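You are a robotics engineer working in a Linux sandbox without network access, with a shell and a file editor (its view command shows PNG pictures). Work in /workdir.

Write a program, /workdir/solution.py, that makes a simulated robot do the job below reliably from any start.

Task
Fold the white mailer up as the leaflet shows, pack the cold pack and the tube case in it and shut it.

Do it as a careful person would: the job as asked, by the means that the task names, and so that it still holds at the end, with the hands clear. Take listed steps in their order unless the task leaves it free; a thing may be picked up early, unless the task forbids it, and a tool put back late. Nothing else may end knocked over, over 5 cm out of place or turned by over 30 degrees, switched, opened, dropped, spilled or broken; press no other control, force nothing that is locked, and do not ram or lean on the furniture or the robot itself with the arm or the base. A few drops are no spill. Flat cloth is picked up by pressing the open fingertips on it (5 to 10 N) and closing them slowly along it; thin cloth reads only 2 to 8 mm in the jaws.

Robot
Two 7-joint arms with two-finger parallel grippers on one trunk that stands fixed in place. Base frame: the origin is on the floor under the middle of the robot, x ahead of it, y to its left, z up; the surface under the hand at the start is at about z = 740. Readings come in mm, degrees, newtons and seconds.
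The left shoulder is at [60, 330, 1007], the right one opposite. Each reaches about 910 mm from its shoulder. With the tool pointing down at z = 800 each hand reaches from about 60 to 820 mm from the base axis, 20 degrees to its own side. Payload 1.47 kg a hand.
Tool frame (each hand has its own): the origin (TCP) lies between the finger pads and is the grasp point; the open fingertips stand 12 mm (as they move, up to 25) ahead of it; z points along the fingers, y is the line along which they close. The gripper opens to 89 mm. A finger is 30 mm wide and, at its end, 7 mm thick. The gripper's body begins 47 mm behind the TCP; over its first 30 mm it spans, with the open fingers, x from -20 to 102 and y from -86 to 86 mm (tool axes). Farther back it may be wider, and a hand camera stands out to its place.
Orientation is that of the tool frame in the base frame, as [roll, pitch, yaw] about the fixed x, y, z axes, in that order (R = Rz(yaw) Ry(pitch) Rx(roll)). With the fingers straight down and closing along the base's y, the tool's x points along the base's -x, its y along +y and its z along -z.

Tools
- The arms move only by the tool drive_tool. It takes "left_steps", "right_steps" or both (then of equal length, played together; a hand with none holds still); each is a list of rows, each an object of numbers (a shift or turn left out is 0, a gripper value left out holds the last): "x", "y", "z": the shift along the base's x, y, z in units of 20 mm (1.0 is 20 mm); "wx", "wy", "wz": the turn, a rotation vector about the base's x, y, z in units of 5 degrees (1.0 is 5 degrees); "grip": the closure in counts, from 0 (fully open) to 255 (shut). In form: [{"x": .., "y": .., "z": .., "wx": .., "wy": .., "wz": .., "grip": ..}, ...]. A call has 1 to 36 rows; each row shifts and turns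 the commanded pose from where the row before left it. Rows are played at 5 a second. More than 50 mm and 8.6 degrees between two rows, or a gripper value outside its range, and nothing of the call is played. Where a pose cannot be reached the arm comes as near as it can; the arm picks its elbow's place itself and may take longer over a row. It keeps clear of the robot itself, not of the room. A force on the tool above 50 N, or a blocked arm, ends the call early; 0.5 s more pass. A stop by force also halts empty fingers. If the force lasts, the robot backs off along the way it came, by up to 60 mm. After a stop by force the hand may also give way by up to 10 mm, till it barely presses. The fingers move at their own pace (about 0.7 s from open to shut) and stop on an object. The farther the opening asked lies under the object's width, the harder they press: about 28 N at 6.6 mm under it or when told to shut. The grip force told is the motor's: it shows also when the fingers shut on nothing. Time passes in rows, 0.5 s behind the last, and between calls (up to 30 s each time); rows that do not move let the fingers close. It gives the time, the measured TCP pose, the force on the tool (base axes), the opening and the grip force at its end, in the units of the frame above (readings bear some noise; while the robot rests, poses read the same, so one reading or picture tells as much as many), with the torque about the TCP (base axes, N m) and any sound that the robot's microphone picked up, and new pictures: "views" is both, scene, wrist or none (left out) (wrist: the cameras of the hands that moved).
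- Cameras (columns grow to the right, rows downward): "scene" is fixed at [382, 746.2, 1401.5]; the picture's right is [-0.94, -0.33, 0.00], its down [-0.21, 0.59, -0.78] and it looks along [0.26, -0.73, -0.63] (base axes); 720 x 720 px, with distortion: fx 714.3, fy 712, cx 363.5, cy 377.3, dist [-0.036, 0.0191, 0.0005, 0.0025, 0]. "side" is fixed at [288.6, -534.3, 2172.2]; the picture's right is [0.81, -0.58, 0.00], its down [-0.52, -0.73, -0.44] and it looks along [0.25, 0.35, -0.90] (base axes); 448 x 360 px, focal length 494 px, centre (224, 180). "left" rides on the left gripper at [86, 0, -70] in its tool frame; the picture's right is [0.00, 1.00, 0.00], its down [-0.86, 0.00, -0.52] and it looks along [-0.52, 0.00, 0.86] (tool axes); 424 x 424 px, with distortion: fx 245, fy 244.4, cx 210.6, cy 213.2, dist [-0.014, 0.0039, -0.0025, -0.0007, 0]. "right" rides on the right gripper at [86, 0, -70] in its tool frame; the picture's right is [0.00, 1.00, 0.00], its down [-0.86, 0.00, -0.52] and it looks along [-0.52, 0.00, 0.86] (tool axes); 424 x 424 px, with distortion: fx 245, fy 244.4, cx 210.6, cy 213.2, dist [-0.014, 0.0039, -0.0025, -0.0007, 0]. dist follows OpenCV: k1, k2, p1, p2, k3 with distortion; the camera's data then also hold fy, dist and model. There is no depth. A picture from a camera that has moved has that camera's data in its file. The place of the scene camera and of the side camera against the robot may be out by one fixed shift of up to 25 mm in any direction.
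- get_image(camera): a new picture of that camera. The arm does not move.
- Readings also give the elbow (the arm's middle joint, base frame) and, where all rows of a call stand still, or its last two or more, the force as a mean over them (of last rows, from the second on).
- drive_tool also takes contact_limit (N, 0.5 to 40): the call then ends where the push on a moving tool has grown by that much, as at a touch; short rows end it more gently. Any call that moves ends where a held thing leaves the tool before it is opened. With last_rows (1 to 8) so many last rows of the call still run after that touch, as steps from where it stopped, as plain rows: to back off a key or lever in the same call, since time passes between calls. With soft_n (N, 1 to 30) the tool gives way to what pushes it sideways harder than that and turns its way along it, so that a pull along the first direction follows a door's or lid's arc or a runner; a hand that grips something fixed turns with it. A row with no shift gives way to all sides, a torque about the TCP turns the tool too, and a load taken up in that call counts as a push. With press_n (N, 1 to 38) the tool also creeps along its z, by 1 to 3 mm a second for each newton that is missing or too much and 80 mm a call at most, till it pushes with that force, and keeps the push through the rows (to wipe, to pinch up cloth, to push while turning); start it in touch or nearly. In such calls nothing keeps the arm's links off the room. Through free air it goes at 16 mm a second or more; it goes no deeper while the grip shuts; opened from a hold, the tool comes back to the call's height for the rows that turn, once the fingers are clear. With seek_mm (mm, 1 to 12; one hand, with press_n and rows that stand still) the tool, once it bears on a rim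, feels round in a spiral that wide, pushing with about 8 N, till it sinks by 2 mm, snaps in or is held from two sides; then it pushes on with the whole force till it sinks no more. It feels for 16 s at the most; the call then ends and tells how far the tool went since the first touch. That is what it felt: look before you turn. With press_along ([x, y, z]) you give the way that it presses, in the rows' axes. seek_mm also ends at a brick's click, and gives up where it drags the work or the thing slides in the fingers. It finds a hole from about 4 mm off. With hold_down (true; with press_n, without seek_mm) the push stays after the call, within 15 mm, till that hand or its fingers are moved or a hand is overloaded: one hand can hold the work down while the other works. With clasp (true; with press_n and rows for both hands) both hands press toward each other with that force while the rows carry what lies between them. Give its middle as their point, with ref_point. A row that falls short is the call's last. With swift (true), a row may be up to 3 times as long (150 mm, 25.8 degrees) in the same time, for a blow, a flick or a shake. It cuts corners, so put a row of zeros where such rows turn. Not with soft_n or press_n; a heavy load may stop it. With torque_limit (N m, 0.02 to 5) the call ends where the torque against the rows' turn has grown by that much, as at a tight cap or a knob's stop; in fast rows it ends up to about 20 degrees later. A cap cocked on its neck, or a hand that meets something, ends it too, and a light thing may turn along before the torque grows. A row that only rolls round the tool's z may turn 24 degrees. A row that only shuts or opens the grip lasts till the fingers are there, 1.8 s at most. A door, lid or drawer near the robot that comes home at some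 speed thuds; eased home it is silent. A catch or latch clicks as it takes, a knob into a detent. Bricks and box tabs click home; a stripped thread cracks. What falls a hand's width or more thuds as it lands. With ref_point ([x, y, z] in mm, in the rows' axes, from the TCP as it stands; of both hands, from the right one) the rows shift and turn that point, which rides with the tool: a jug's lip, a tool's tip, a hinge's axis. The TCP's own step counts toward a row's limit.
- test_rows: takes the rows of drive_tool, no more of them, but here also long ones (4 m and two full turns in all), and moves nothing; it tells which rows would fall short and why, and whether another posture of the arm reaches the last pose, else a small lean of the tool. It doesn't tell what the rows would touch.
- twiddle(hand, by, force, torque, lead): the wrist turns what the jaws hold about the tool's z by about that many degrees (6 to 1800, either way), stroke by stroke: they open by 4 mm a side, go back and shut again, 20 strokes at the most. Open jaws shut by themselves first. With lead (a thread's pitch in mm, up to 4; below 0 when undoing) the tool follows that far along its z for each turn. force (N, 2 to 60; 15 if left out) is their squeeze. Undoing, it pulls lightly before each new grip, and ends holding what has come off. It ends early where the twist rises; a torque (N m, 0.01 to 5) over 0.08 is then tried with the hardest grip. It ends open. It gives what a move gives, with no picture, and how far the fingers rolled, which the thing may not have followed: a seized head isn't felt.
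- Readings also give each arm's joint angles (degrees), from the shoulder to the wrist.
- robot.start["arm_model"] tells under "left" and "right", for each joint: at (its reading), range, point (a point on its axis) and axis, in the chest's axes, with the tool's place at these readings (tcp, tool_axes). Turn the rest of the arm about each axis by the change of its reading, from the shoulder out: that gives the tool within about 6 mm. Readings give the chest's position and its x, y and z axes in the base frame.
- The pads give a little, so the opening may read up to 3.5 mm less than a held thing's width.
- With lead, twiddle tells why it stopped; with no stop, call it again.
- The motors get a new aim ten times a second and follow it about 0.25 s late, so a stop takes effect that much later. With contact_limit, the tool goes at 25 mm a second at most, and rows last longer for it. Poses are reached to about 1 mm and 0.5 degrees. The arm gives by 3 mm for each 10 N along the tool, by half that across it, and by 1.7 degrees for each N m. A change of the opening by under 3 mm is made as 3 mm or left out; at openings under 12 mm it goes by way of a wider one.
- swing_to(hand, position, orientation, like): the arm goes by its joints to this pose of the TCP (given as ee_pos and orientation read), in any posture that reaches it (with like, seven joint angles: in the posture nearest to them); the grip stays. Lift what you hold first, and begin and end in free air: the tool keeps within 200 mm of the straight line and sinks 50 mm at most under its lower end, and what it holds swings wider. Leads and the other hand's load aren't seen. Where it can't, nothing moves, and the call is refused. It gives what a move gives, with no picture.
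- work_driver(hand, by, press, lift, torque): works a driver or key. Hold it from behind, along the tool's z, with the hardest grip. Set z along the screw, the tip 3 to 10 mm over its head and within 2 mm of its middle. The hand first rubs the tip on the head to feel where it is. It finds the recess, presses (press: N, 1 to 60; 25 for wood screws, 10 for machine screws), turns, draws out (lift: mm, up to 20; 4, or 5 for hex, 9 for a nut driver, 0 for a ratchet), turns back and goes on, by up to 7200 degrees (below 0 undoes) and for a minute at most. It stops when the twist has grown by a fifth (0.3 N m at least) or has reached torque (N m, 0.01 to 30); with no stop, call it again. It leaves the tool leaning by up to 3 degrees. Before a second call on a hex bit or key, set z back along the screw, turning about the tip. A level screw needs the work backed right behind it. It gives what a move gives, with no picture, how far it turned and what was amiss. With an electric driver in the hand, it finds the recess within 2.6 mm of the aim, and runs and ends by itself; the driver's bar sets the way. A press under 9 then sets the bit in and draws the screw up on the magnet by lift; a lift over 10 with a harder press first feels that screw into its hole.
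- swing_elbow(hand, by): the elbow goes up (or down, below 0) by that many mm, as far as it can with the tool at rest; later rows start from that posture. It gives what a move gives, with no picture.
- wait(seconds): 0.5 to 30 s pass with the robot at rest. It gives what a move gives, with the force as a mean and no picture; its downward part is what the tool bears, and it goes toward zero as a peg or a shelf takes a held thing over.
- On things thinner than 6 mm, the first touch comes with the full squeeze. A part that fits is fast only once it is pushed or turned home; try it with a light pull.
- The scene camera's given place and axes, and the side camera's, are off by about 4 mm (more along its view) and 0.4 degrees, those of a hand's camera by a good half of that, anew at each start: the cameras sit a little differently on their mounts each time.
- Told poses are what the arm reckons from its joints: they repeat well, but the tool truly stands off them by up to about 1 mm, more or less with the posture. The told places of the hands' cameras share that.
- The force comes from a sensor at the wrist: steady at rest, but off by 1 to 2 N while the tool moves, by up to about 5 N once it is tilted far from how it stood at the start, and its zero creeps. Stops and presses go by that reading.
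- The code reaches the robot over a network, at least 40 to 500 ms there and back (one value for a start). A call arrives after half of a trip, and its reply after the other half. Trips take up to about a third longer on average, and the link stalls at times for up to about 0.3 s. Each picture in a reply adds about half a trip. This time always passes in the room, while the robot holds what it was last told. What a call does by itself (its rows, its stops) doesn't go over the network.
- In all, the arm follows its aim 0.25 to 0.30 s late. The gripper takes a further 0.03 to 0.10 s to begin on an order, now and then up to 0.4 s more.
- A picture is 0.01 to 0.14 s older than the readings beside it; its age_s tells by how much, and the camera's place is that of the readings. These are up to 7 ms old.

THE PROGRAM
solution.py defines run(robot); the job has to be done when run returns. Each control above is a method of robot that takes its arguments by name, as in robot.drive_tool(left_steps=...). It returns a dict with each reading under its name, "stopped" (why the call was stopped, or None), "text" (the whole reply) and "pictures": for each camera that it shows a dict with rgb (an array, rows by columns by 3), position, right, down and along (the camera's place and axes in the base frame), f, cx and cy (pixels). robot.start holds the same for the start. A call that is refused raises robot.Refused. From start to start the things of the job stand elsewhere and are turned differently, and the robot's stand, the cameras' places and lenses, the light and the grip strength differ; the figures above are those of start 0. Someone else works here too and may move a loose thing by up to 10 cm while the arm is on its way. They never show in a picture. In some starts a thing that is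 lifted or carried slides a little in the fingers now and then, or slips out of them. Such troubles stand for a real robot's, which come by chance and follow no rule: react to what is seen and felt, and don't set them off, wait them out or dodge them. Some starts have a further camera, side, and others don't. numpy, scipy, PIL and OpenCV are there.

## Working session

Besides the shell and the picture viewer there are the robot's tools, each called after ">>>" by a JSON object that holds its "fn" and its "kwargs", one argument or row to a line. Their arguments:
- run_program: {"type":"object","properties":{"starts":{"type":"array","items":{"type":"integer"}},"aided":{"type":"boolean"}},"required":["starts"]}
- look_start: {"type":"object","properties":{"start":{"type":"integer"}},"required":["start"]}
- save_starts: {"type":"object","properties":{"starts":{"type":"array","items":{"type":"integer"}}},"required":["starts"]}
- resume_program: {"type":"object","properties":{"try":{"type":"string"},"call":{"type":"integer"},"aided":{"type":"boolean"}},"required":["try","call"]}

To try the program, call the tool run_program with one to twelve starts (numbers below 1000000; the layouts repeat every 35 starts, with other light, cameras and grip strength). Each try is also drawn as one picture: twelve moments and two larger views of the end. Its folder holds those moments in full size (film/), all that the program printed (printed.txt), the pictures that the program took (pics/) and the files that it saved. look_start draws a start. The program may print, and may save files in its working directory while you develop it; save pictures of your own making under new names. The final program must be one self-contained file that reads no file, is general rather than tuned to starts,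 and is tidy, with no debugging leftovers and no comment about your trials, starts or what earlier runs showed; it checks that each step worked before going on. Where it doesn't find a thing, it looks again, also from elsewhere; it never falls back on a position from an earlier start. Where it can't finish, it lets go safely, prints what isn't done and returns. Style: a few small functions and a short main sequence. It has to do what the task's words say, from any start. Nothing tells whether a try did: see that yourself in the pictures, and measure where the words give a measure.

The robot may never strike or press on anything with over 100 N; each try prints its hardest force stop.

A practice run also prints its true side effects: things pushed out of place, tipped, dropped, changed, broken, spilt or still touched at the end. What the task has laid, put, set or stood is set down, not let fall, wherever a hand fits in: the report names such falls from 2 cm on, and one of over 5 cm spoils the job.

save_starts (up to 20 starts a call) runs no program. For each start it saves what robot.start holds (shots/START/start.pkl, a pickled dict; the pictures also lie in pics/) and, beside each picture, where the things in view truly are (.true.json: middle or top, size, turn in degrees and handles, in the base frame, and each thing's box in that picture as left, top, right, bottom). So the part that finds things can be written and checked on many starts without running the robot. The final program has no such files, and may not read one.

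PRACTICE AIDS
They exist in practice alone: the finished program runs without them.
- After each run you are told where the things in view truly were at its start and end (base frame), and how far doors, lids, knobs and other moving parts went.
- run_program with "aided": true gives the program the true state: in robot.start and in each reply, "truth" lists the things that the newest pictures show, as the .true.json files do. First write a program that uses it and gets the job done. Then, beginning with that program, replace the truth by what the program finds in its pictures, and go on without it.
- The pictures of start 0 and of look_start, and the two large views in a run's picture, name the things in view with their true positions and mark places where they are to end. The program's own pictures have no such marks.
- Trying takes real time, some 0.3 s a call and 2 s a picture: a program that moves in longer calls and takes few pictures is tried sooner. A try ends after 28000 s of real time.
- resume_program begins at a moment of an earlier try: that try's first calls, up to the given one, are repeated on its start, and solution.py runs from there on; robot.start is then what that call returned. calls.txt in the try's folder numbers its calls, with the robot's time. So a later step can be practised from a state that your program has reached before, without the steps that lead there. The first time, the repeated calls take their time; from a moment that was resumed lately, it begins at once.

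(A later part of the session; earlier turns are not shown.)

>>> {"fn": "run_program", "kwargs": {
  "starts": [129,130,131,132,133,134,135,136,137,138,139,140],
  "aided": false
}}

```text
start 129: the program ran to its end; ended at 800 s after 383 calls; force stops 0; side effects: none; picture: runs/090_start129/film.png
truly, at the start (base frame, mm): white mailer middle [636.0, 158.0, 741.0], turned 29.0 degrees; cold pack middle [725.0, 523.0, 748.0], turned -80.0 degrees; white mailer inside top [634.0, 162.0, 743.0], turned 29.0 degrees; tube case middle [652.0, -31.0, 751.0], turned 180.0 degrees; white mailer tuck flap middle [515.0, 377.0, 741.0], turned to -0.0 degrees (shut 90.0, open 0.0); white mailer lid middle [554.0, 307.0, 741.0], turned to -0.0 degrees (shut 90.0, open 0.0); white mailer left lid wing middle [462.0, 256.0, 741.0], turned to 0.0 degrees (shut 90.0, open 0.0); white mailer left front ear middle [577.0, 30.0, 741.0], turned to -0.0 degrees (shut 90.0, open 0.0); white mailer left inner wall middle [466.0, 65.0, 741.0], turned to 0.0 degrees (shut 90.0, open 0.0); white mailer right lid wing middle [646.0, 358.0, 741.0], turned to 0.0 degrees (shut 90.0, open 0.0); white mailer left wall top middle [496.0, 81.0, 741.0], turned to -0.0 degrees (shut 90.0, open 0.0); white mailer left outer wall middle [527.0, 98.0, 741.0], turned to -0.0 degrees (shut 90.0, open 0.0); white mailer back wall middle [595.0, 233.0, 741.0], turned to -0.0 degrees (shut 90.0, open 0.0); white mailer left back ear middle [496.0, 177.0, 741.0], turned to 0.0 degrees (shut 90.0, open 0.0); white mailer front wall middle [677.0, 84.0, 741.0], turned to 0.0 degrees (shut 90.0, open 0.0); white mailer right back ear middle [695.0, 287.0, 741.0], turned to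 0.0 degrees (shut 90.0, open 0.0)
truly, at the end (base frame, mm): white mailer middle [525.0, 1.0, 741.0], turned 91.0 degrees; cold pack middle [531.0, -3.0, 751.0], turned -89.0 degrees; white mailer inside top [521.0, 1.0, 743.0], turned 91.0 degrees; tube case middle [527.0, 1.0, 771.0], turned 91.0 degrees; white mailer right wall top middle [522.0, 91.0, 805.0], turned to 79.9 degrees (shut 90.0, open 0.0); white mailer left wall top middle [527.0, -89.0, 805.0], turned to 81.6 degrees (shut 90.0, open 0.0); white mailer right lid wing middle [521.0, 80.0, 779.0], turned to 96.1 degrees (shut 90.0, open 0.0); white mailer left lid wing middle [526.0, -81.0, 779.0], turned to 89.5 degrees (shut 90.0, open 0.0); white mailer right back ear middle [493.0, 90.0, 771.0], turned to 89.5 degrees (shut 90.0, open 0.0); white mailer left back ear middle [497.0, -90.0, 771.0], turned to 89.5 degrees (shut 90.0, open 0.0); white mailer right outer wall middle [522.0, 94.0, 773.0], turned to 89.6 degrees (shut 90.0, open 0.0); white mailer right inner wall middle [522.0, 87.0, 775.0], turned to 99.4 degrees (shut 90.0, open 0.0); white mailer left outer wall middle [527.0, -93.0, 773.0], turned to 89.6 degrees (shut 90.0, open 0.0); white mailer left inner wall middle [527.0, -85.0, 775.0], turned to 97.7 degrees (shut 90.0, open 0.0); white mailer right front ear middle [553.0, 92.0, 772.0], turned to 89.5 degrees (shut 90.0, open 0.0); white mailer lid middle [524.0, 1.0, 802.0], turned to 91.3 degrees (shut 90.0, open 0.0)
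truly, parts that move: white mailer tuck flap turns from 90 (shut) to 0 (open) degrees: -0 at the start, -0 to 120.2 on the way, 88.3 at the end; white mailer lid turns from 90 (shut) to 0 (open) degrees: -0 at the start, -34.2 to 91.3 on the way, 91.3 at the end; white mailer left lid wing turns from 90 (shut) to 0 (open) degrees: 0 at the start, -9.8 to 172 on the way, 89.5 at the end; white mailer left front ear turns from 90 (shut) to 0 (open) degrees: -0 at the start, -5.7 to 160.8 on the way, 89.5 at the end; white mailer left inner wall turns from 90 (shut) to 0 (open) degrees: 0 at the start, 0 to 100.1 on the way, 97.7 at the end; white mailer right lid wing turns from 90 (shut) to 0 (open) degrees: 0 at the start, 0 to 172 on the way, 96.1 at the end; white mailer left wall top turns from 90 (shut) to 0 (open) degrees: -0 at the start, -0.1 to 99.2 on the way, 81.6 at the end; white mailer left outer wall turns from 90 (shut) to 0 (open) degrees: -0 at the start, -0.4 to 90.2 on the way, 89.6 at the end
set_aside: stopped in row 6 (right hand): the held thing left the tool; the commanded pose is now the measured one
pack: stopped in row 12 (right hand): the held thing left the tool; the commanded pose is now the measured one
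The mailer is folded, packed and shut.

start 130: the program ran to its end; ended at 712 s after 295 calls; force stops 0; side effects: none; picture: runs/090_start130/film.png
truly, at the start (base frame, mm): white mailer middle [489.0, -24.0, 741.0], turned -71.0 degrees; cold pack middle [685.0, 270.0, 748.0], turned -31.0 degrees; white mailer inside top [492.0, -22.0, 743.0], turned -71.0 degrees; tube case middle [474.0, -330.0, 751.0], turned -124.0 degrees; white mailer left back ear middle [531.0, 111.0, 741.0], turned to 0.0 degrees (shut 90.0, open 0.0); white mailer right inner wall middle [552.0, -207.0, 741.0], turned to 0.0 degrees (shut 90.0, open 0.0); white mailer right wall top middle [541.0, -175.0, 741.0], turned to 0.0 degrees (shut 90.0, open 0.0); white mailer left lid wing middle [614.0, 131.0, 741.0], turned to 0.0 degrees (shut 90.0, open 0.0); white mailer left wall top middle [436.0, 127.0, 741.0], turned to 0.0 degrees (shut 90.0, open 0.0); white mailer right outer wall middle [530.0, -142.0, 741.0], turned to -0.0 degrees (shut 90.0, open 0.0); white mailer left outer wall middle [448.0, 94.0, 741.0], turned to -0.0 degrees (shut 90.0, open 0.0); white mailer left inner wall middle [425.0, 160.0, 741.0], turned to 0.0 degrees (shut 90.0, open 0.0); white mailer right back ear middle [605.0, -103.0, 741.0], turned to 0.0 degrees (shut 90.0, open 0.0); white mailer back wall middle [570.0, 4.0, 741.0], turned to -0.0 degrees (shut 90.0, open 0.0); white mailer lid middle [649.0, 32.0, 741.0], turned to -0.0 degrees (shut 90.0, open 0.0); white mailer right front ear middle [447.0, -159.0, 741.0], turned to -0.0 degrees (shut 90.0, open 0.0)
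truly, at the end (base frame, mm): white mailer middle [479.0, 6.0, 741.0], turned 91.0 degrees; cold pack middle [685.0, 270.0, 748.0], turned -31.0 degrees; white mailer inside top [475.0, 6.0, 743.0], turned 91.0 degrees; tube case middle [476.0, -465.0, 751.0], turned -124.0 degrees; white mailer tuck flap middle [422.0, 5.0, 937.0], turned to 0.8 degrees (shut 90.0, open 0.0); white mailer lid middle [422.0, 5.0, 857.0], turned to 0.8 degrees (shut 90.0, open 0.0); white mailer right lid wing middle [421.0, 111.0, 857.0], turned to 1.2 degrees (shut 90.0, open 0.0); white mailer left lid wing middle [424.0, -100.0, 857.0], turned to 0.2 degrees (shut 90.0, open 0.0); white mailer front wall middle [533.0, 7.0, 773.0], turned to 90.3 degrees (shut 90.0, open 0.0); white mailer right wall top middle [478.0, 97.0, 805.0], turned to 80.8 degrees (shut 90.0, open 0.0); white mailer left front ear middle [511.0, -86.0, 772.0], turned to 83.5 degrees (shut 90.0, open 0.0); white mailer left back ear middle [449.0, -83.0, 772.0], turned to 91.9 degrees (shut 90.0, open 0.0); white mailer back wall middle [424.0, 5.0, 773.0], turned to 88.4 degrees (shut 90.0, open 0.0); white mailer right inner wall middle [478.0, 93.0, 775.0], turned to 98.5 degrees (shut 90.0, open 0.0); white mailer right front ear middle [508.0, 97.0, 772.0], turned to 89.5 degrees (shut 90.0, open 0.0); white mailer right outer wall middle [478.0, 100.0, 773.0], turned to 89.6 degrees (shut 90.0, open 0.0)
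truly, parts that move: white mailer left back ear turns from 90 (shut) to 0 (open) degrees: 0 at the start, -27.5 to 166.3 on the way, 91.9 at the end; white mailer right inner wall turns from 90 (shut) to 0 (open) degrees: 0 at the start, 0 to 106.9 on the way, 98.5 at the end; white mailer right wall top turns from 90 (shut) to 0 (open) degrees: 0 at the start, 0 to 98.4 on the way, 80.8 at the end; white mailer left lid wing turns from 90 (shut) to 0 (open) degrees: 0 at the start, 0 to 0.2 on the way, 0.2 at the end; white mailer left wall top turns from 90 (shut) to 0 (open) degrees: 0 at the start, -0.1 to 0 on the way, -0.1 at the end; white mailer right outer wall turns from 90 (shut) to 0 (open) degrees: -0 at the start, -0 to 90.1 on the way, 89.6 at the end; white mailer left outer wall turns from 90 (shut) to 0 (open) degrees: -0 at the start, -0.4 to 0.1 on the way, 0.1 at the end; white mailer left inner wall turns from 90 (shut) to 0 (open) degrees: 0 at the start, 0 to 0 on the way, -0 at the end
roll_side_wall: the mailer does not look as it should
roll_side_wall: the mailer does not look as it should
roll_side_wall: the mailer does not look as it should
roll_side_wall: the mailer does not look as it should
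roll_side_wall: the mailer does not look as it should
roll_side_wall: the mailer does not look as it should
Not done: roll side wall, raise side wall, roll side wall, fold flap, fold wing, fold wing, pack, pack, shut lid.

start 131: the program ran to its end; ended at 772 s after 385 calls; force stops 2, the hardest at 50 N; side effects: none; picture: runs/090_start131/film.png
truly, at the start (base frame, mm): white mailer middle [477.0, 81.0, 741.0], turned -105.0 degrees; cold pack middle [631.0, 398.0, 748.0], turned -144.0 degrees; white mailer inside top [481.0, 79.0, 743.0], turned -105.0 degrees; tube case middle [458.0, -292.0, 751.0], turned -69.0 degrees; white mailer right wall top middle [435.0, -74.0, 741.0], turned to 0.0 degrees (shut 90.0, open 0.0); white mailer right inner wall middle [426.0, -107.0, 741.0], turned to 0.0 degrees (shut 90.0, open 0.0); white mailer right outer wall middle [444.0, -40.0, 741.0], turned to -0.0 degrees (shut 90.0, open 0.0); white mailer right back ear middle [528.0, -51.0, 741.0], turned to 0.0 degrees (shut 90.0, open 0.0); white mailer right front ear middle [366.0, -7.0, 741.0], turned to -0.0 degrees (shut 90.0, open 0.0); white mailer right lid wing middle [613.0, -65.0, 741.0], turned to 0.0 degrees (shut 90.0, open 0.0); white mailer back wall middle [559.0, 58.0, 741.0], turned to -0.0 degrees (shut 90.0, open 0.0); white mailer front wall middle [394.0, 103.0, 741.0], turned to 0.0 degrees (shut 90.0, open 0.0); white mailer lid middle [640.0, 36.0, 741.0], turned to -0.0 degrees (shut 90.0, open 0.0); white mailer left front ear middle [425.0, 212.0, 741.0], turned to -0.0 degrees (shut 90.0, open 0.0); white mailer left outer wall middle [509.0, 201.0, 741.0], turned to -0.0 degrees (shut 90.0, open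 0.0); white mailer left wall top middle [519.0, 235.0, 741.0], turned to 0.0 degrees (shut 90.0, open 0.0)
truly, at the end (base frame, mm): white mailer middle [466.0, 1.0, 741.0], turned 88.0 degrees; cold pack middle [469.0, -1.0, 751.0], turned -91.0 degrees; tube case middle [470.0, -1.0, 771.0], turned -92.0 degrees; white mailer left wall top middle [463.0, -90.0, 805.0], turned to 80.3 degrees (shut 90.0, open 0.0); white mailer right wall top middle [469.0, 91.0, 805.0], turned to 80.1 degrees (shut 90.0, open 0.0); white mailer left lid wing middle [462.0, -79.0, 779.0], turned to 96.3 degrees (shut 90.0, open 0.0); white mailer left back ear middle [434.0, -88.0, 771.0], turned to 89.5 degrees (shut 90.0, open 0.0); white mailer right lid wing middle [468.0, 83.0, 779.0], turned to 89.1 degrees (shut 90.0, open 0.0); white mailer left outer wall middle [463.0, -93.0, 773.0], turned to 89.6 degrees (shut 90.0, open 0.0); white mailer left inner wall middle [463.0, -86.0, 775.0], turned to 99.0 degrees (shut 90.0, open 0.0); white mailer right outer wall middle [469.0, 94.0, 773.0], turned to 89.6 degrees (shut 90.0, open 0.0); white mailer right inner wall middle [469.0, 87.0, 775.0], turned to 99.1 degrees (shut 90.0, open 0.0); white mailer left front ear middle [494.0, -90.0, 772.0], turned to 89.5 degrees (shut 90.0, open 0.0); white mailer lid middle [466.0, 1.0, 802.0], turned to 91.3 degrees (shut 90.0, open 0.0); white mailer right front ear middle [500.0, 90.0, 772.0], turned to 89.5 degrees (shut 90.0, open 0.0); white mailer back wall middle [413.0, 2.0, 773.0], turned to 91.2 degrees (shut 90.0, open 0.0)
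truly, parts that move: white mailer right wall top turns from 90 (shut) to 0 (open) degrees: 0 at the start, -0.1 to 99.3 on the way, 80.1 at the end; white mailer right inner wall turns from 90 (shut) to 0 (open) degrees: 0 at the start, 0 to 109.1 on the way, 99.1 at the end; white mailer right outer wall turns from 90 (shut) to 0 (open) degrees: -0 at the start, -0.4 to 90.4 on the way, 89.6 at the end; white mailer right back ear turns from 90 (shut) to 0 (open) degrees: 0 at the start, -29.2 to 166.8 on the way, 89.5 at the end; white mailer right front ear turns from 90 (shut) to 0 (open) degrees: -0 at the start, -4.3 to 160.2 on the way, 89.5 at the end; white mailer right lid wing turns from 90 (shut) to 0 (open) degrees: 0 at the start, -6.9 to 172 on the way, 89.1 at the end; white mailer back wall turns from 90 (shut) to 0 (open) degrees: -0 at the start, -0.1 to 147.3 on the way, 91.2 at the end; white mailer front wall turns from 90 (shut) to 0 (open) degrees: 0 at the start, 0 to 136.8 on the way, 89.2 at the end
set_aside: the tube case is not under the hand
raise_back_wall: stopped in row 8 (left hand): the force on the tool passed its limit at 50 N (the readings are from after the stop); the commanded pose is now the measured one
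raise_back_wall: stopped in row 16 (left hand): the force on the tool passed its limit at 50 N (the readings are from after the stop); the commanded pose is now the measured one
The mailer is folded, packed and shut.

start 132: the program ran to its end; ended at 791 s after 367 calls; force stops 0; side effects: none; picture: runs/090_start132/film.png
truly, at the start (base frame, mm): white mailer middle [475.0, 49.0, 741.0], turned 173.0 degrees; cold pack middle [650.0, 315.0, 748.0], turned 96.0 degrees; white mailer inside top [475.0, 45.0, 743.0], turned 173.0 degrees; tube case middle [575.0, -377.0, 751.0], turned 68.0 degrees; white mailer tuck flap middle [443.0, -199.0, 741.0], turned to -0.0 degrees (shut 90.0, open 0.0); white mailer front wall middle [486.0, 133.0, 741.0], turned to 0.0 degrees (shut 90.0, open 0.0); white mailer lid middle [453.0, -119.0, 741.0], turned to -0.0 degrees (shut 90.0, open 0.0); white mailer right front ear middle [373.0, 147.0, 741.0], turned to -0.0 degrees (shut 90.0, open 0.0); white mailer left front ear middle [599.0, 118.0, 741.0], turned to -0.0 degrees (shut 90.0, open 0.0); white mailer left lid wing middle [558.0, -133.0, 741.0], turned to 0.0 degrees (shut 90.0, open 0.0); white mailer right lid wing middle [349.0, -106.0, 741.0], turned to 0.0 degrees (shut 90.0, open 0.0); white mailer right outer wall middle [351.0, 65.0, 741.0], turned to -0.0 degrees (shut 90.0, open 0.0); white mailer back wall middle [464.0, -36.0, 741.0], turned to -0.0 degrees (shut 90.0, open 0.0); white mailer left outer wall middle [599.0, 33.0, 741.0], turned to -0.0 degrees (shut 90.0, open 0.0); white mailer left back ear middle [577.0, -49.0, 741.0], turned to 0.0 degrees (shut 90.0, open 0.0); white mailer right wall top middle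 [317.0, 69.0, 741.0], turned to -0.0 degrees (shut 90.0, open 0.0)
truly, at the end (base frame, mm): white mailer middle [474.0, 2.0, 741.0], turned 89.0 degrees; cold pack middle [477.0, 6.0, 751.0], turned 89.0 degrees; white mailer inside top [470.0, 2.0, 743.0], turned 89.0 degrees; tube case middle [479.0, 3.0, 771.0], turned 90.0 degrees; white mailer left wall top middle [473.0, -88.0, 805.0], turned to 80.2 degrees (shut 90.0, open 0.0); white mailer right wall top middle [475.0, 92.0, 805.0], turned to 82.1 degrees (shut 90.0, open 0.0); white mailer left lid wing middle [472.0, -77.0, 779.0], turned to 96.3 degrees (shut 90.0, open 0.0); white mailer left back ear middle [444.0, -88.0, 771.0], turned to 89.5 degrees (shut 90.0, open 0.0); white mailer right lid wing middle [474.0, 85.0, 779.0], turned to 89.2 degrees (shut 90.0, open 0.0); white mailer right back ear middle [445.0, 93.0, 771.0], turned to 89.5 degrees (shut 90.0, open 0.0); white mailer left outer wall middle [473.0, -91.0, 773.0], turned to 89.6 degrees (shut 90.0, open 0.0); white mailer left inner wall middle [473.0, -84.0, 775.0], turned to 99.1 degrees (shut 90.0, open 0.0); white mailer right outer wall middle [475.0, 96.0, 773.0], turned to 89.6 degrees (shut 90.0, open 0.0); white mailer right inner wall middle [475.0, 89.0, 774.0], turned to 97.2 degrees (shut 90.0, open 0.0); white mailer lid middle [474.0, 2.0, 802.0], turned to 91.3 degrees (shut 90.0, open 0.0); white mailer left front ear middle [504.0, -88.0, 772.0], turned to 89.5 degrees (shut 90.0, open 0.0)
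truly, parts that move: white mailer tuck flap turns from 90 (shut) to 0 (open) degrees: -0 at the start, -0 to 120 on the way, 88.3 at the end; white mailer front wall turns from 90 (shut) to 0 (open) degrees: 0 at the start, 0 to 137.9 on the way, 89.2 at the end; white mailer lid turns from 90 (shut) to 0 (open) degrees: -0 at the start, -34.6 to 91.3 on the way, 91.3 at the end; white mailer right front ear turns from 90 (shut) to 0 (open) degrees: -0 at the start, -6.3 to 162 on the way, 89.5 at the end; white mailer left front ear turns from 90 (shut) to 0 (open) degrees: -0 at the start, -6.3 to 161.8 on the way, 89.5 at the end; white mailer left lid wing turns from 90 (shut) to 0 (open) degrees: 0 at the start, 0 to 172 on the way, 96.3 at the end; white mailer right lid wing turns from 90 (shut) to 0 (open) degrees: 0 at the start, -7.7 to 172 on the way, 89.2 at the end; white mailer right outer wall turns from 90 (shut) to 0 (open) degrees: -0 at the start, -0 to 90.4 on the way, 89.6 at the end
raise_side_wall: the left outer wall stands at 2 degrees
pack: the tube case is not under the hand
The mailer is folded, packed and shut.

start 133: the program ran to its end; ended at 882 s after 383 calls; force stops 0; side effects: none; picture: runs/090_start133/film.png
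truly, at the start (base frame, mm): white mailer middle [430.0, -35.0, 741.0], turned -122.0 degrees; cold pack middle [400.0, 400.0, 748.0], turned -160.0 degrees; white mailer inside top [433.0, -37.0, 743.0], turned -122.0 degrees; tube case middle [521.0, -292.0, 751.0], turned -6.0 degrees; white mailer right back ear middle [440.0, -176.0, 741.0], turned to 0.0 degrees (shut 90.0, open 0.0); white mailer right outer wall middle [363.0, -140.0, 741.0], turned to -0.0 degrees (shut 90.0, open 0.0); white mailer right wall top middle [344.0, -170.0, 741.0], turned to 0.0 degrees (shut 90.0, open 0.0); white mailer back wall middle [502.0, -80.0, 741.0], turned to -0.0 degrees (shut 90.0, open 0.0); white mailer right lid wing middle [517.0, -214.0, 741.0], turned to 0.0 degrees (shut 90.0, open 0.0); white mailer left front ear middle [419.0, 106.0, 741.0], turned to -0.0 degrees (shut 90.0, open 0.0); white mailer left inner wall middle [533.0, 129.0, 741.0], turned to 0.0 degrees (shut 90.0, open 0.0); white mailer right inner wall middle [326.0, -199.0, 741.0], turned to 0.0 degrees (shut 90.0, open 0.0); white mailer left wall top middle [515.0, 101.0, 741.0], turned to 0.0 degrees (shut 90.0, open 0.0); white mailer lid middle [573.0, -125.0, 741.0], turned to -0.0 degrees (shut 90.0, open 0.0); white mailer right front ear middle [298.0, -86.0, 741.0], turned to -0.0 degrees (shut 90.0, open 0.0); white mailer left outer wall middle [496.0, 71.0, 741.0], turned to -0.0 degrees (shut 90.0, open 0.0)
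truly, at the end (base frame, mm): white mailer middle [468.0, -2.0, 741.0], turned 90.0 degrees; cold pack middle [475.0, -2.0, 751.0], turned -90.0 degrees; white mailer inside top [464.0, -2.0, 743.0], turned 90.0 degrees; tube case middle [471.0, -3.0, 771.0], turned -90.0 degrees; white mailer left wall top middle [469.0, -92.0, 805.0], turned to 80.3 degrees (shut 90.0, open 0.0); white mailer right wall top middle [468.0, 88.0, 805.0], turned to 80.5 degrees (shut 90.0, open 0.0); white mailer right lid wing middle [467.0, 80.0, 779.0], turned to 90.2 degrees (shut 90.0, open 0.0); white mailer left back ear middle [439.0, -92.0, 771.0], turned to 89.5 degrees (shut 90.0, open 0.0); white mailer left lid wing middle [468.0, -82.0, 779.0], turned to 96.4 degrees (shut 90.0, open 0.0); white mailer right back ear middle [438.0, 88.0, 771.0], turned to 89.5 degrees (shut 90.0, open 0.0); white mailer left outer wall middle [469.0, -96.0, 773.0], turned to 89.6 degrees (shut 90.0, open 0.0); white mailer right outer wall middle [468.0, 91.0, 773.0], turned to 89.6 degrees (shut 90.0, open 0.0); white mailer left inner wall middle [469.0, -89.0, 775.0], turned to 99.0 degrees (shut 90.0, open 0.0); white mailer right inner wall middle [468.0, 84.0, 775.0], turned to 98.8 degrees (shut 90.0, open 0.0); white mailer lid middle [468.0, -2.0, 802.0], turned to 91.3 degrees (shut 90.0, open 0.0); white mailer right front ear middle [498.0, 88.0, 772.0], turned to 89.5 degrees (shut 90.0, open 0.0)
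truly, parts that move: white mailer right back ear turns from 90 (shut) to 0 (open) degrees: 0 at the start, -30.3 to 169 on the way, 89.5 at the end; white mailer right outer wall turns from 90 (shut) to 0 (open) degrees: -0 at the start, -0 to 90.4 on the way, 89.6 at the end; white mailer right wall top turns from 90 (shut) to 0 (open) degrees: 0 at the start, 0 to 99.1 on the way, 80.5 at the end; white mailer back wall turns from 90 (shut) to 0 (open) degrees: -0 at the start, -0.1 to 147.6 on the way, 91.2 at the end; white mailer right lid wing turns from 90 (shut) to 0 (open) degrees: 0 at the start, -7.3 to 172 on the way, 90.2 at the end; white mailer left front ear turns from 90 (shut) to 0 (open) degrees: -0 at the start, -6.4 to 160.6 on the way, 89.5 at the end; white mailer left inner wall turns from 90 (shut) to 0 (open) degrees: 0 at the start, 0 to 100.9 on the way, 99 at the end; white mailer right inner wall turns from 90 (shut) to 0 (open) degrees: 0 at the start, 0 to 106.8 on the way, 98.8 at the end
pack: stopped in row 12 (right hand): the held thing left the tool; the commanded pose is now the measured one
The mailer is folded, packed and shut.

start 134: the program ran to its end; ended at 727 s after 319 calls; force stops 0; side effects: none; picture: runs/090_start134/film.png
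truly, at the start (base frame, mm): white mailer middle [575.0, 196.0, 741.0], turned 66.0 degrees; cold pack middle [645.0, 515.0, 748.0], turned 141.0 degrees; white mailer inside top [571.0, 198.0, 743.0], turned 66.0 degrees; tube case middle [715.0, -132.0, 751.0], turned -104.0 degrees; white mailer right lid wing middle [462.0, 361.0, 741.0], turned to 0.0 degrees (shut 90.0, open 0.0); white mailer right back ear middle [544.0, 334.0, 741.0], turned to 0.0 degrees (shut 90.0, open 0.0); white mailer left inner wall middle [497.0, 19.0, 741.0], turned to 0.0 degrees (shut 90.0, open 0.0); white mailer lid middle [420.0, 265.0, 741.0], turned to -0.0 degrees (shut 90.0, open 0.0); white mailer left wall top middle [510.0, 50.0, 741.0], turned to 0.0 degrees (shut 90.0, open 0.0); white mailer tuck flap middle [346.0, 297.0, 741.0], turned to -0.0 degrees (shut 90.0, open 0.0); white mailer right wall top middle [639.0, 343.0, 741.0], turned to 0.0 degrees (shut 90.0, open 0.0); white mailer right outer wall middle [625.0, 311.0, 741.0], turned to -0.0 degrees (shut 90.0, open 0.0); white mailer back wall middle [496.0, 231.0, 741.0], turned to -0.0 degrees (shut 90.0, open 0.0); white mailer right inner wall middle [653.0, 374.0, 741.0], turned to 0.0 degrees (shut 90.0, open 0.0); white mailer left outer wall middle [525.0, 82.0, 741.0], turned to -0.0 degrees (shut 90.0, open 0.0); white mailer left front ear middle [606.0, 58.0, 741.0], turned to -0.0 degrees (shut 90.0, open 0.0)
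truly, at the end (base frame, mm): white mailer middle [478.0, 0.0, 741.0], turned 89.0 degrees; cold pack middle [481.0, -1.0, 751.0], turned -90.0 degrees; white mailer inside top [474.0, 0.0, 743.0], turned 89.0 degrees; tube case middle [482.0, -1.0, 771.0], turned -91.0 degrees; white mailer left wall top middle [477.0, -90.0, 805.0], turned to 80.5 degrees (shut 90.0, open 0.0); white mailer right wall top middle [479.0, 90.0, 805.0], turned to 80.9 degrees (shut 90.0, open 0.0); white mailer left lid wing middle [476.0, -82.0, 779.0], turned to 89.4 degrees (shut 90.0, open 0.0); white mailer right back ear middle [450.0, 90.0, 771.0], turned to 89.5 degrees (shut 90.0, open 0.0); white mailer left back ear middle [447.0, -90.0, 771.0], turned to 89.5 degrees (shut 90.0, open 0.0); white mailer right lid wing middle [478.0, 80.0, 779.0], turned to 95.7 degrees (shut 90.0, open 0.0); white mailer left outer wall middle [477.0, -94.0, 773.0], turned to 89.6 degrees (shut 90.0, open 0.0); white mailer right outer wall middle [479.0, 93.0, 773.0], turned to 89.6 degrees (shut 90.0, open 0.0); white mailer left inner wall middle [477.0, -87.0, 775.0], turned to 98.7 degrees (shut 90.0, open 0.0); white mailer right inner wall middle [479.0, 86.0, 775.0], turned to 98.4 degrees (shut 90.0, open 0.0); white mailer lid middle [478.0, 0.0, 802.0], turned to 91.3 degrees (shut 90.0, open 0.0); white mailer left front ear middle [507.0, -91.0, 772.0], turned to 89.5 degrees (shut 90.0, open 0.0)
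truly, parts that move: white mailer right lid wing turns from 90 (shut) to 0 (open) degrees: 0 at the start, 0 to 172 on the way, 95.7 at the end; white mailer right back ear turns from 90 (shut) to 0 (open) degrees: 0 at the start, -25.2 to 163.5 on the way, 89.5 at the end; white mailer left inner wall turns from 90 (shut) to 0 (open) degrees: 0 at the start, 0 to 106.9 on the way, 98.7 at the end; white mailer lid turns from 90 (shut) to 0 (open) degrees: -0 at the start, -33.8 to 91.3 on the way, 91.3 at the end; white mailer left wall top turns from 90 (shut) to 0 (open) degrees: 0 at the start, 0 to 99.3 on the way, 80.5 at the end; white mailer tuck flap turns from 90 (shut) to 0 (open) degrees: -0 at the start, -0 to 120.7 on the way, 88.3 at the end; white mailer right wall top turns from 90 (shut) to 0 (open) degrees: 0 at the start, 0 to 90.6 on the way, 80.9 at the end; white mailer right outer wall turns from 90 (shut) to 0 (open) degrees: -0 at the start, -0 to 90.4 on the way, 89.6 at the end
The mailer is folded, packed and shut.

start 135: the program ran to its end; ended at 698 s after 328 calls; force stops 0; side effects: none; picture: runs/090_start135/film.png
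truly, at the start (base frame, mm): white mailer middle [569.0, 94.0, 741.0], turned -95.0 degrees; cold pack middle [680.0, 385.0, 748.0], turned -93.0 degrees; white mailer inside top [573.0, 94.0, 743.0], turned -95.0 degrees; tube case middle [726.0, -149.0, 751.0], turned -37.0 degrees; white mailer left front ear middle [494.0, 215.0, 741.0], turned to -0.0 degrees (shut 90.0, open 0.0); white mailer left inner wall middle [584.0, 288.0, 741.0], turned to 0.0 degrees (shut 90.0, open 0.0); white mailer left wall top middle [581.0, 254.0, 741.0], turned to 0.0 degrees (shut 90.0, open 0.0); white mailer left outer wall middle [579.0, 219.0, 741.0], turned to -0.0 degrees (shut 90.0, open 0.0); white mailer front wall middle [484.0, 101.0, 741.0], turned to 0.0 degrees (shut 90.0, open 0.0); white mailer left back ear middle [662.0, 201.0, 741.0], turned to 0.0 degrees (shut 90.0, open 0.0)
truly, at the end (base frame, mm): white mailer middle [474.0, 2.0, 741.0], turned 89.0 degrees; cold pack middle [479.0, -1.0, 751.0], turned -91.0 degrees; white mailer inside top [470.0, 3.0, 743.0], turned 89.0 degrees; tube case middle [480.0, 2.0, 771.0], turned -90.0 degrees; white mailer left wall top middle [473.0, -88.0, 805.0], turned to 79.9 degrees (shut 90.0, open 0.0); white mailer right wall top middle [476.0, 93.0, 805.0], turned to 81.0 degrees (shut 90.0, open 0.0); white mailer left lid wing middle [472.0, -77.0, 779.0], turned to 95.8 degrees (shut 90.0, open 0.0); white mailer left back ear middle [443.0, -87.0, 771.0], turned to 89.5 degrees (shut 90.0, open 0.0); white mailer right lid wing middle [475.0, 85.0, 779.0], turned to 89.1 degrees (shut 90.0, open 0.0); white mailer right back ear middle [446.0, 93.0, 771.0], turned to 89.5 degrees (shut 90.0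, open 0.0); white mailer left outer wall middle [473.0, -91.0, 773.0], turned to 89.6 degrees (shut 90.0, open 0.0); white mailer left inner wall middle [473.0, -84.0, 775.0], turned to 99.4 degrees (shut 90.0, open 0.0); white mailer right outer wall middle [476.0, 96.0, 773.0], turned to 89.6 degrees (shut 90.0, open 0.0); white mailer right inner wall middle [476.0, 89.0, 775.0], turned to 98.3 degrees (shut 90.0, open 0.0); white mailer left front ear middle [504.0, -88.0, 772.0], turned to 89.5 degrees (shut 90.0, open 0.0); white mailer lid middle [474.0, 2.0, 802.0], turned to 91.3 degrees (shut 90.0, open 0.0)
truly, parts that move: white mailer left front ear turns from 90 (shut) to 0 (open) degrees: -0 at the start, -7.9 to 160.5 on the way, 89.5 at the end; white mailer left inner wall turns from 90 (shut) to 0 (open) degrees: 0 at the start, 0 to 109.8 on the way, 99.4 at the end; white mailer left wall top turns from 90 (shut) to 0 (open) degrees: 0 at the start, 0 to 91.8 on the way, 79.9 at the end; white mailer left outer wall turns from 90 (shut) to 0 (open) degrees: -0 at the start, -0 to 90.3 on the way, 89.6 at the end; white mailer front wall turns from 90 (shut) to 0 (open) degrees: 0 at the start, 0 to 138.7 on the way, 89.2 at the end; white mailer left back ear turns from 90 (shut) to 0 (open) degrees: 0 at the start, -26.2 to 164.2 on the way, 89.5 at the end; white mailer left lid wing turns from 90 (shut) to 0 (open) degrees: 0 at the start, 0 to 172 on the way, 95.8 at the end; white mailer back wall turns from 90 (shut) to 0 (open) degrees: -0 at the start, -0.1 to 145.7 on the way, 91.2 at the end
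The mailer is folded, packed and shut.

start 136: the program ran to its end; ended at 834 s after 378 calls; force stops 2, the hardest at 50 N; side effects: none; picture: runs/090_start136/film.png
truly, at the start (base frame, mm): white mailer middle [491.0, -47.0, 741.0], turned -65.0 degrees; cold pack middle [507.0, 357.0, 748.0], turned 13.0 degrees; white mailer inside top [495.0, -45.0, 743.0], turned -65.0 degrees; tube case middle [513.0, -368.0, 751.0], turned -113.0 degrees; white mailer left inner wall middle [408.0, 128.0, 741.0], turned to 0.0 degrees (shut 90.0, open 0.0); white mailer left wall top middle [422.0, 97.0, 741.0], turned to 0.0 degrees (shut 90.0, open 0.0); white mailer left outer wall middle [437.0, 66.0, 741.0], turned to -0.0 degrees (shut 90.0, open 0.0); white mailer left back ear middle [518.0, 92.0, 741.0], turned to 0.0 degrees (shut 90.0, open 0.0); white mailer left front ear middle [366.0, 19.0, 741.0], turned to -0.0 degrees (shut 90.0, open 0.0); white mailer left lid wing middle [599.0, 121.0, 741.0], turned to 0.0 degrees (shut 90.0, open 0.0); white mailer right front ear middle [464.0, -186.0, 741.0], turned to -0.0 degrees (shut 90.0, open 0.0); white mailer back wall middle [568.0, -10.0, 741.0], turned to -0.0 degrees (shut 90.0, open 0.0); white mailer front wall middle [414.0, -84.0, 741.0], turned to 0.0 degrees (shut 90.0, open 0.0); white mailer right outer wall middle [545.0, -160.0, 741.0], turned to -0.0 degrees (shut 90.0, open 0.0); white mailer right wall top middle [560.0, -192.0, 741.0], turned to 0.0 degrees (shut 90.0, open 0.0); white mailer lid middle [644.0, 26.0, 741.0], turned to -0.0 degrees (shut 90.0, open 0.0)
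truly, at the end (base frame, mm): white mailer middle [473.0, -3.0, 741.0], turned 90.0 degrees; white mailer inside top [469.0, -3.0, 743.0], turned 90.0 degrees; tube case middle [477.0, -5.0, 771.0], turned -90.0 degrees; white mailer right wall top middle [472.0, 87.0, 805.0], turned to 80.8 degrees (shut 90.0, open 0.0); white mailer left wall top middle [473.0, -93.0, 805.0], turned to 80.2 degrees (shut 90.0, open 0.0); white mailer left lid wing middle [472.0, -85.0, 779.0], turned to 89.3 degrees (shut 90.0, open 0.0); white mailer right lid wing middle [471.0, 77.0, 779.0], turned to 96.6 degrees (shut 90.0, open 0.0); white mailer right back ear middle [443.0, 87.0, 771.0], turned to 89.5 degrees (shut 90.0, open 0.0); white mailer left back ear middle [444.0, -93.0, 771.0], turned to 89.5 degrees (shut 90.0, open 0.0); white mailer right outer wall middle [472.0, 91.0, 773.0], turned to 89.6 degrees (shut 90.0, open 0.0); white mailer right inner wall middle [472.0, 84.0, 775.0], turned to 98.5 degrees (shut 90.0, open 0.0); white mailer left outer wall middle [473.0, -96.0, 773.0], turned to 89.6 degrees (shut 90.0, open 0.0); white mailer left inner wall middle [473.0, -89.0, 775.0], turned to 99.1 degrees (shut 90.0, open 0.0); white mailer right front ear middle [503.0, 88.0, 772.0], turned to 89.5 degrees (shut 90.0, open 0.0); white mailer lid middle [473.0, -3.0, 802.0], turned to 91.3 degrees (shut 90.0, open 0.0); white mailer left front ear middle [504.0, -93.0, 772.0], turned to 89.5 degrees (shut 90.0, open 0.0)
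truly, parts that move: white mailer left inner wall turns from 90 (shut) to 0 (open) degrees: 0 at the start, 0 to 109.7 on the way, 99.1 at the end; white mailer left wall top turns from 90 (shut) to 0 (open) degrees: 0 at the start, 0 to 99.4 on the way, 80.2 at the end; white mailer left outer wall turns from 90 (shut) to 0 (open) degrees: -0 at the start, -0.3 to 90.4 on the way, 89.6 at the end; white mailer left back ear turns from 90 (shut) to 0 (open) degrees: 0 at the start, -27.9 to 164.4 on the way, 89.5 at the end; white mailer left front ear turns from 90 (shut) to 0 (open) degrees: -0 at the start, -4.8 to 162.1 on the way, 89.5 at the end; white mailer left lid wing turns from 90 (shut) to 0 (open) degrees: 0 at the start, -6.3 to 172 on the way, 89.3 at the end; white mailer right front ear turns from 90 (shut) to 0 (open) degrees: -0 at the start, -4.8 to 161.9 on the way, 89.5 at the end; white mailer back wall turns from 90 (shut) to 0 (open) degrees: -0 at the start, -0.1 to 146.9 on the way, 91.2 at the end
raise_back_wall: stopped in row 9 (right hand): the force on the tool passed its limit at 50 N (the readings are from after the stop); the commanded pose is now the measured one
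raise_back_wall: stopped in row 17 (right hand): the force on the tool passed its limit at 50 N (the readings are from after the stop); the commanded pose is now the measured one
The mailer is folded, packed and shut.

start 137: the program ran to its end; ended at 651 s after 300 calls; force stops 0; side effects: none; picture: runs/090_start137/film.png
truly, at the start (base frame, mm): white mailer middle [637.0, -25.0, 741.0], turned 145.0 degrees; cold pack middle [731.0, 421.0, 748.0], turned -67.0 degrees; white mailer inside top [635.0, -28.0, 743.0], turned 145.0 degrees; tube case middle [776.0, -334.0, 751.0], turned 155.0 degrees
truly, at the end (base frame, mm): white mailer middle [527.0, -2.0, 741.0], turned 90.0 degrees; cold pack middle [532.0, -8.0, 751.0], turned -90.0 degrees; white mailer inside top [523.0, -2.0, 743.0], turned 90.0 degrees; tube case middle [530.0, -2.0, 771.0], turned 91.0 degrees; white mailer right wall top middle [526.0, 88.0, 805.0], turned to 80.4 degrees (shut 90.0, open 0.0); white mailer left wall top middle [527.0, -92.0, 805.0], turned to 80.4 degrees (shut 90.0, open 0.0); white mailer right lid wing middle [525.0, 80.0, 779.0], turned to 89.3 degrees (shut 90.0, open 0.0); white mailer right back ear middle [496.0, 88.0, 771.0], turned to 89.5 degrees (shut 90.0, open 0.0); white mailer left back ear middle [498.0, -92.0, 771.0], turned to 89.5 degrees (shut 90.0, open 0.0); white mailer left lid wing middle [526.0, -82.0, 779.0], turned to 95.8 degrees (shut 90.0, open 0.0); white mailer right outer wall middle [526.0, 92.0, 773.0], turned to 89.6 degrees (shut 90.0, open 0.0); white mailer right inner wall middle [526.0, 85.0, 775.0], turned to 98.8 degrees (shut 90.0, open 0.0); white mailer left outer wall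 middle [527.0, -95.0, 773.0], turned to 89.6 degrees (shut 90.0, open 0.0); white mailer left inner wall middle [527.0, -88.0, 775.0], turned to 98.8 degrees (shut 90.0, open 0.0); white mailer lid middle [526.0, -2.0, 802.0], turned to 91.3 degrees (shut 90.0, open 0.0); white mailer right front ear middle [556.0, 89.0, 772.0], turned to 89.5 degrees (shut 90.0, open 0.0)
truly, parts that move: white mailer tuck flap turns from 90 (shut) to 0 (open) degrees: -0 at the start, -0 to 121 on the way, 88.3 at the end; white mailer left lid wing turns from 90 (shut) to 0 (open) degrees: 0 at the start, 0 to 172 on the way, 95.8 at the end; white mailer lid turns from 90 (shut) to 0 (open) degrees: -0 at the start, -34.1 to 91.3 on the way, 91.3 at the end; white mailer left back ear turns from 90 (shut) to 0 (open) degrees: 0 at the start, -22.9 to 164.8 on the way, 89.5 at the end; white mailer back wall turns from 90 (shut) to 0 (open) degrees: -0 at the start, -0 to 144.5 on the way, 91.2 at the end; white mailer right lid wing turns from 90 (shut) to 0 (open) degrees: 0 at the start, -10.8 to 172 on the way, 89.3 at the end; white mailer right back ear turns from 90 (shut) to 0 (open) degrees: 0 at the start, -22.9 to 170.1 on the way, 89.5 at the end; white mailer left outer wall turns from 90 (shut) to 0 (open) degrees: -0 at the start, -0 to 90.1 on the way, 89.6 at the end
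The mailer is folded, packed and shut.

start 138: the program ran to its end; ended at 673 s after 302 calls; force stops 0; side effects: none; picture: runs/090_start138/film.png
truly, at the start (base frame, mm): white mailer middle [512.0, 25.0, 741.0], turned -114.0 degrees; cold pack middle [600.0, 400.0, 748.0], turned -18.0 degrees; white mailer inside top [515.0, 24.0, 743.0], turned -114.0 degrees; tube case middle [730.0, -301.0, 751.0], turned 87.0 degrees; white mailer left front ear middle [482.0, 164.0, 741.0], turned to -0.0 degrees (shut 90.0, open 0.0); white mailer front wall middle [434.0, 60.0, 741.0], turned to 0.0 degrees (shut 90.0, open 0.0); white mailer left outer wall middle [563.0, 139.0, 741.0], turned to -0.0 degrees (shut 90.0, open 0.0); white mailer left wall top middle [577.0, 171.0, 741.0], turned to 0.0 degrees (shut 90.0, open 0.0); white mailer left inner wall middle [591.0, 202.0, 741.0], turned to 0.0 degrees (shut 90.0, open 0.0); white mailer left back ear middle [635.0, 95.0, 741.0], turned to 0.0 degrees (shut 90.0, open 0.0); white mailer right front ear middle [388.0, -44.0, 741.0], turned to -0.0 degrees (shut 90.0, open 0.0); white mailer back wall middle [590.0, -10.0, 741.0], turned to -0.0 degrees (shut 90.0, open 0.0); white mailer right outer wall middle [461.0, -89.0, 741.0], turned to -0.0 degrees (shut 90.0, open 0.0); white mailer right wall top middle [446.0, -120.0, 741.0], turned to 0.0 degrees (shut 90.0, open 0.0); white mailer left lid wing middle [710.0, 52.0, 741.0], turned to 0.0 degrees (shut 90.0, open 0.0); white mailer right back ear middle [542.0, -113.0, 741.0], turned to 0.0 degrees (shut 90.0, open 0.0)
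truly, at the end (base frame, mm): white mailer middle [470.0, 0.0, 741.0], turned 89.0 degrees; cold pack middle [476.0, 4.0, 751.0], turned 89.0 degrees; white mailer inside top [466.0, 0.0, 743.0], turned 89.0 degrees; tube case middle [474.0, 1.0, 771.0], turned 89.0 degrees; white mailer left wall top middle [468.0, -90.0, 805.0], turned to 81.9 degrees (shut 90.0, open 0.0); white mailer right wall top middle [472.0, 90.0, 805.0], turned to 80.8 degrees (shut 90.0, open 0.0); white mailer left lid wing middle [467.0, -79.0, 779.0], turned to 96.1 degrees (shut 90.0, open 0.0); white mailer right lid wing middle [471.0, 83.0, 779.0], turned to 89.1 degrees (shut 90.0, open 0.0); white mailer left back ear middle [438.0, -89.0, 771.0], turned to 89.5 degrees (shut 90.0, open 0.0); white mailer right back ear middle [442.0, 91.0, 771.0], turned to 89.5 degrees (shut 90.0, open 0.0); white mailer left outer wall middle [468.0, -93.0, 773.0], turned to 89.6 degrees (shut 90.0, open 0.0); white mailer left inner wall middle [468.0, -86.0, 774.0], turned to 97.3 degrees (shut 90.0, open 0.0); white mailer right outer wall middle [472.0, 94.0, 773.0], turned to 89.6 degrees (shut 90.0, open 0.0); white mailer right inner wall middle [472.0, 87.0, 775.0], turned to 98.5 degrees (shut 90.0, open 0.0); white mailer left front ear middle [498.0, -91.0, 772.0], turned to 89.5 degrees (shut 90.0, open 0.0); white mailer lid middle [470.0, 0.0, 802.0], turned to 91.3 degrees (shut 90.0, open 0.0)
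truly, parts that move: white mailer left front ear turns from 90 (shut) to 0 (open) degrees: -0 at the start, -6.2 to 161.8 on the way, 89.5 at the end; white mailer front wall turns from 90 (shut) to 0 (open) degrees: 0 at the start, 0 to 137.8 on the way, 89.2 at the end; white mailer left outer wall turns from 90 (shut) to 0 (open) degrees: -0 at the start, -0 to 90.3 on the way, 89.6 at the end; white mailer left wall top turns from 90 (shut) to 0 (open) degrees: 0 at the start, 0 to 99.2 on the way, 81.9 at the end; white mailer left inner wall turns from 90 (shut) to 0 (open) degrees: 0 at the start, 0 to 100.5 on the way, 97.3 at the end; white mailer left back ear turns from 90 (shut) to 0 (open) degrees: 0 at the start, -27.9 to 164.3 on the way, 89.5 at the end; white mailer right front ear turns from 90 (shut) to 0 (open) degrees: -0 at the start, -6.2 to 161.4 on the way, 89.5 at the end; white mailer back wall turns from 90 (shut) to 0 (open) degrees: -0 at the start, -0.1 to 146.4 on the way, 91.2 at the end
The mailer is folded, packed and shut.

start 139: the program ran to its end; ended at 751 s after 342 calls; force stops 0; side effects: none; picture: runs/090_start139/film.png
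truly, at the start (base frame, mm): white mailer middle [598.0, 111.0, 741.0], turned 145.0 degrees; cold pack middle [593.0, 363.0, 748.0], turned 100.0 degrees; white mailer inside top [595.0, 108.0, 743.0], turned 145.0 degrees; tube case middle [451.0, -317.0, 751.0], turned 132.0 degrees; white mailer right front ear middle [553.0, 245.0, 741.0], turned to -0.0 degrees (shut 90.0, open 0.0); white mailer left lid wing middle [587.0, -88.0, 741.0], turned to 0.0 degrees (shut 90.0, open 0.0); white mailer tuck flap middle [455.0, -93.0, 741.0], turned to -0.0 degrees (shut 90.0, open 0.0); white mailer lid middle [501.0, -28.0, 741.0], turned to -0.0 degrees (shut 90.0, open 0.0); white mailer right wall top middle [467.0, 203.0, 741.0], turned to 0.0 degrees (shut 90.0, open 0.0); white mailer right inner wall middle [438.0, 222.0, 741.0], turned to 0.0 degrees (shut 90.0, open 0.0); white mailer right outer wall middle [495.0, 183.0, 741.0], turned to -0.0 degrees (shut 90.0, open 0.0); white mailer front wall middle [646.0, 181.0, 741.0], turned to 0.0 degrees (shut 90.0, open 0.0); white mailer back wall middle [549.0, 41.0, 741.0], turned to -0.0 degrees (shut 90.0, open 0.0); white mailer left back ear middle [643.0, -23.0, 741.0], turned to 0.0 degrees (shut 90.0, open 0.0); white mailer right lid wing middle [414.0, 32.0, 741.0], turned to 0.0 degrees (shut 90.0, open 0.0); white mailer right back ear middle [456.0, 108.0, 741.0], turned to 0.0 degrees (shut 90.0, open 0.0)
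truly, at the end (base frame, mm): white mailer middle [472.0, -1.0, 741.0], turned 88.0 degrees; cold pack middle [478.0, 3.0, 751.0], turned 88.0 degrees; white mailer inside top [468.0, -1.0, 743.0], turned 88.0 degrees; tube case middle [476.0, 0.0, 771.0], turned 88.0 degrees; white mailer left wall top middle [469.0, -91.0, 805.0], turned to 81.5 degrees (shut 90.0, open 0.0); white mailer right wall top middle [475.0, 89.0, 805.0], turned to 80.5 degrees (shut 90.0, open 0.0); white mailer left lid wing middle [468.0, -80.0, 779.0], turned to 96.3 degrees (shut 90.0, open 0.0); white mailer left back ear middle [439.0, -90.0, 771.0], turned to 89.5 degrees (shut 90.0, open 0.0); white mailer right lid wing middle [473.0, 81.0, 779.0], turned to 89.3 degrees (shut 90.0, open 0.0); white mailer right back ear middle [445.0, 90.0, 771.0], turned to 89.5 degrees (shut 90.0, open 0.0); white mailer left outer wall middle [469.0, -95.0, 773.0], turned to 89.6 degrees (shut 90.0, open 0.0); white mailer left inner wall middle [469.0, -87.0, 775.0], turned to 97.8 degrees (shut 90.0, open 0.0); white mailer right outer wall middle [475.0, 92.0, 773.0], turned to 89.6 degrees (shut 90.0, open 0.0); white mailer right inner wall middle [475.0, 85.0, 775.0], turned to 98.8 degrees (shut 90.0, open 0.0); white mailer left front ear middle [499.0, -92.0, 772.0], turned to 89.5 degrees (shut 90.0, open 0.0); white mailer lid middle [471.0, -1.0, 802.0], turned to 91.3 degrees (shut 90.0, open 0.0)
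truly, parts that move: white mailer right front ear turns from 90 (shut) to 0 (open) degrees: -0 at the start, -5.7 to 165.1 on the way, 89.6 at the end; white mailer left lid wing turns from 90 (shut) to 0 (open) degrees: 0 at the start, 0 to 172 on the way, 96.3 at the end; white mailer tuck flap turns from 90 (shut) to 0 (open) degrees: -0 at the start, -0 to 121 on the way, 88.3 at the end; white mailer lid turns from 90 (shut) to 0 (open) degrees: -0 at the start, -34.5 to 91.3 on the way, 91.3 at the end; white mailer right wall top turns from 90 (shut) to 0 (open) degrees: 0 at the start, -0.1 to 99.3 on the way, 80.5 at the end; white mailer right inner wall turns from 90 (shut) to 0 (open) degrees: 0 at the start, 0 to 109.7 on the way, 98.8 at the end; white mailer right outer wall turns from 90 (shut) to 0 (open) degrees: -0 at the start, -0.5 to 90.4 on the way, 89.6 at the end; white mailer front wall turns from 90 (shut) to 0 (open) degrees: 0 at the start, 0 to 137.6 on the way, 89.2 at the end
The mailer is folded, packed and shut.

start 140: the program ran to its end; ended at 747 s after 305 calls; force stops 0; side effects: none; picture: runs/090_start140/film.png
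truly, at the start (base frame, mm): white mailer middle [611.0, 19.0, 741.0], turned -121.0 degrees; cold pack middle [626.0, 385.0, 748.0], turned -86.0 degrees; white mailer inside top [614.0, 17.0, 743.0], turned -121.0 degrees; tube case middle [694.0, -342.0, 751.0], turned 102.0 degrees; white mailer front wall middle [538.0, 62.0, 741.0], turned to 0.0 degrees (shut 90.0, open 0.0); white mailer right front ear middle [481.0, -36.0, 741.0], turned to -0.0 degrees (shut 90.0, open 0.0); white mailer left front ear middle [596.0, 160.0, 741.0], turned to -0.0 degrees (shut 90.0, open 0.0); white mailer right outer wall middle [547.0, -89.0, 741.0], turned to -0.0 degrees (shut 90.0, open 0.0)
truly, at the end (base frame, mm): white mailer middle [524.0, 0.0, 741.0], turned 91.0 degrees; cold pack middle [530.0, -3.0, 751.0], turned -89.0 degrees; white mailer inside top [520.0, 0.0, 743.0], turned 91.0 degrees; tube case middle [528.0, 0.0, 771.0], turned 91.0 degrees; white mailer right wall top middle [523.0, 91.0, 805.0], turned to 81.3 degrees (shut 90.0, open 0.0); white mailer left wall top middle [525.0, -90.0, 805.0], turned to 80.4 degrees (shut 90.0, open 0.0); white mailer right lid wing middle [522.0, 82.0, 779.0], turned to 90.2 degrees (shut 90.0, open 0.0); white mailer right back ear middle [494.0, 90.0, 771.0], turned to 89.5 degrees (shut 90.0, open 0.0); white mailer left back ear middle [496.0, -90.0, 771.0], turned to 89.5 degrees (shut 90.0, open 0.0); white mailer left lid wing middle [524.0, -79.0, 779.0], turned to 96.6 degrees (shut 90.0, open 0.0); white mailer right outer wall middle [523.0, 94.0, 773.0], turned to 89.6 degrees (shut 90.0, open 0.0); white mailer right inner wall middle [523.0, 87.0, 775.0], turned to 98.0 degrees (shut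 90.0, open 0.0); white mailer left outer wall middle [525.0, -93.0, 773.0], turned to 89.6 degrees (shut 90.0, open 0.0); white mailer left inner wall middle [525.0, -86.0, 775.0], turned to 98.9 degrees (shut 90.0, open 0.0); white mailer right front ear middle [554.0, 91.0, 772.0], turned to 89.5 degrees (shut 90.0, open 0.0); white mailer lid middle [524.0, 0.0, 802.0], turned to 91.3 degrees (shut 90.0, open 0.0)
truly, parts that move: white mailer front wall turns from 90 (shut) to 0 (open) degrees: 0 at the start, 0 to 137.6 on the way, 89.2 at the end; white mailer right front ear turns from 90 (shut) to 0 (open) degrees: -0 at the start, -5.7 to 160.8 on the way, 89.5 at the end; white mailer left front ear turns from 90 (shut) to 0 (open) degrees: -0 at the start, -5.7 to 162.6 on the way, 89.5 at the end; white mailer right outer wall turns from 90 (shut) to 0 (open) degrees: -0 at the start, -0.4 to 90.4 on the way, 89.6 at the end; white mailer left inner wall turns from 90 (shut) to 0 (open) degrees: 0 at the start, 0 to 107.2 on the way, 98.9 at the end; white mailer left wall top turns from 90 (shut) to 0 (open) degrees: 0 at the start, 0 to 99.1 on the way, 80.4 at the end; white mailer left outer wall turns from 90 (shut) to 0 (open) degrees: -0 at the start, -0 to 90.4 on the way, 89.6 at the end; white mailer right inner wall turns from 90 (shut) to 0 (open) degrees: 0 at the start, 0 to 108 on the way, 98 at the end
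The mailer is folded, packed and shut.
```

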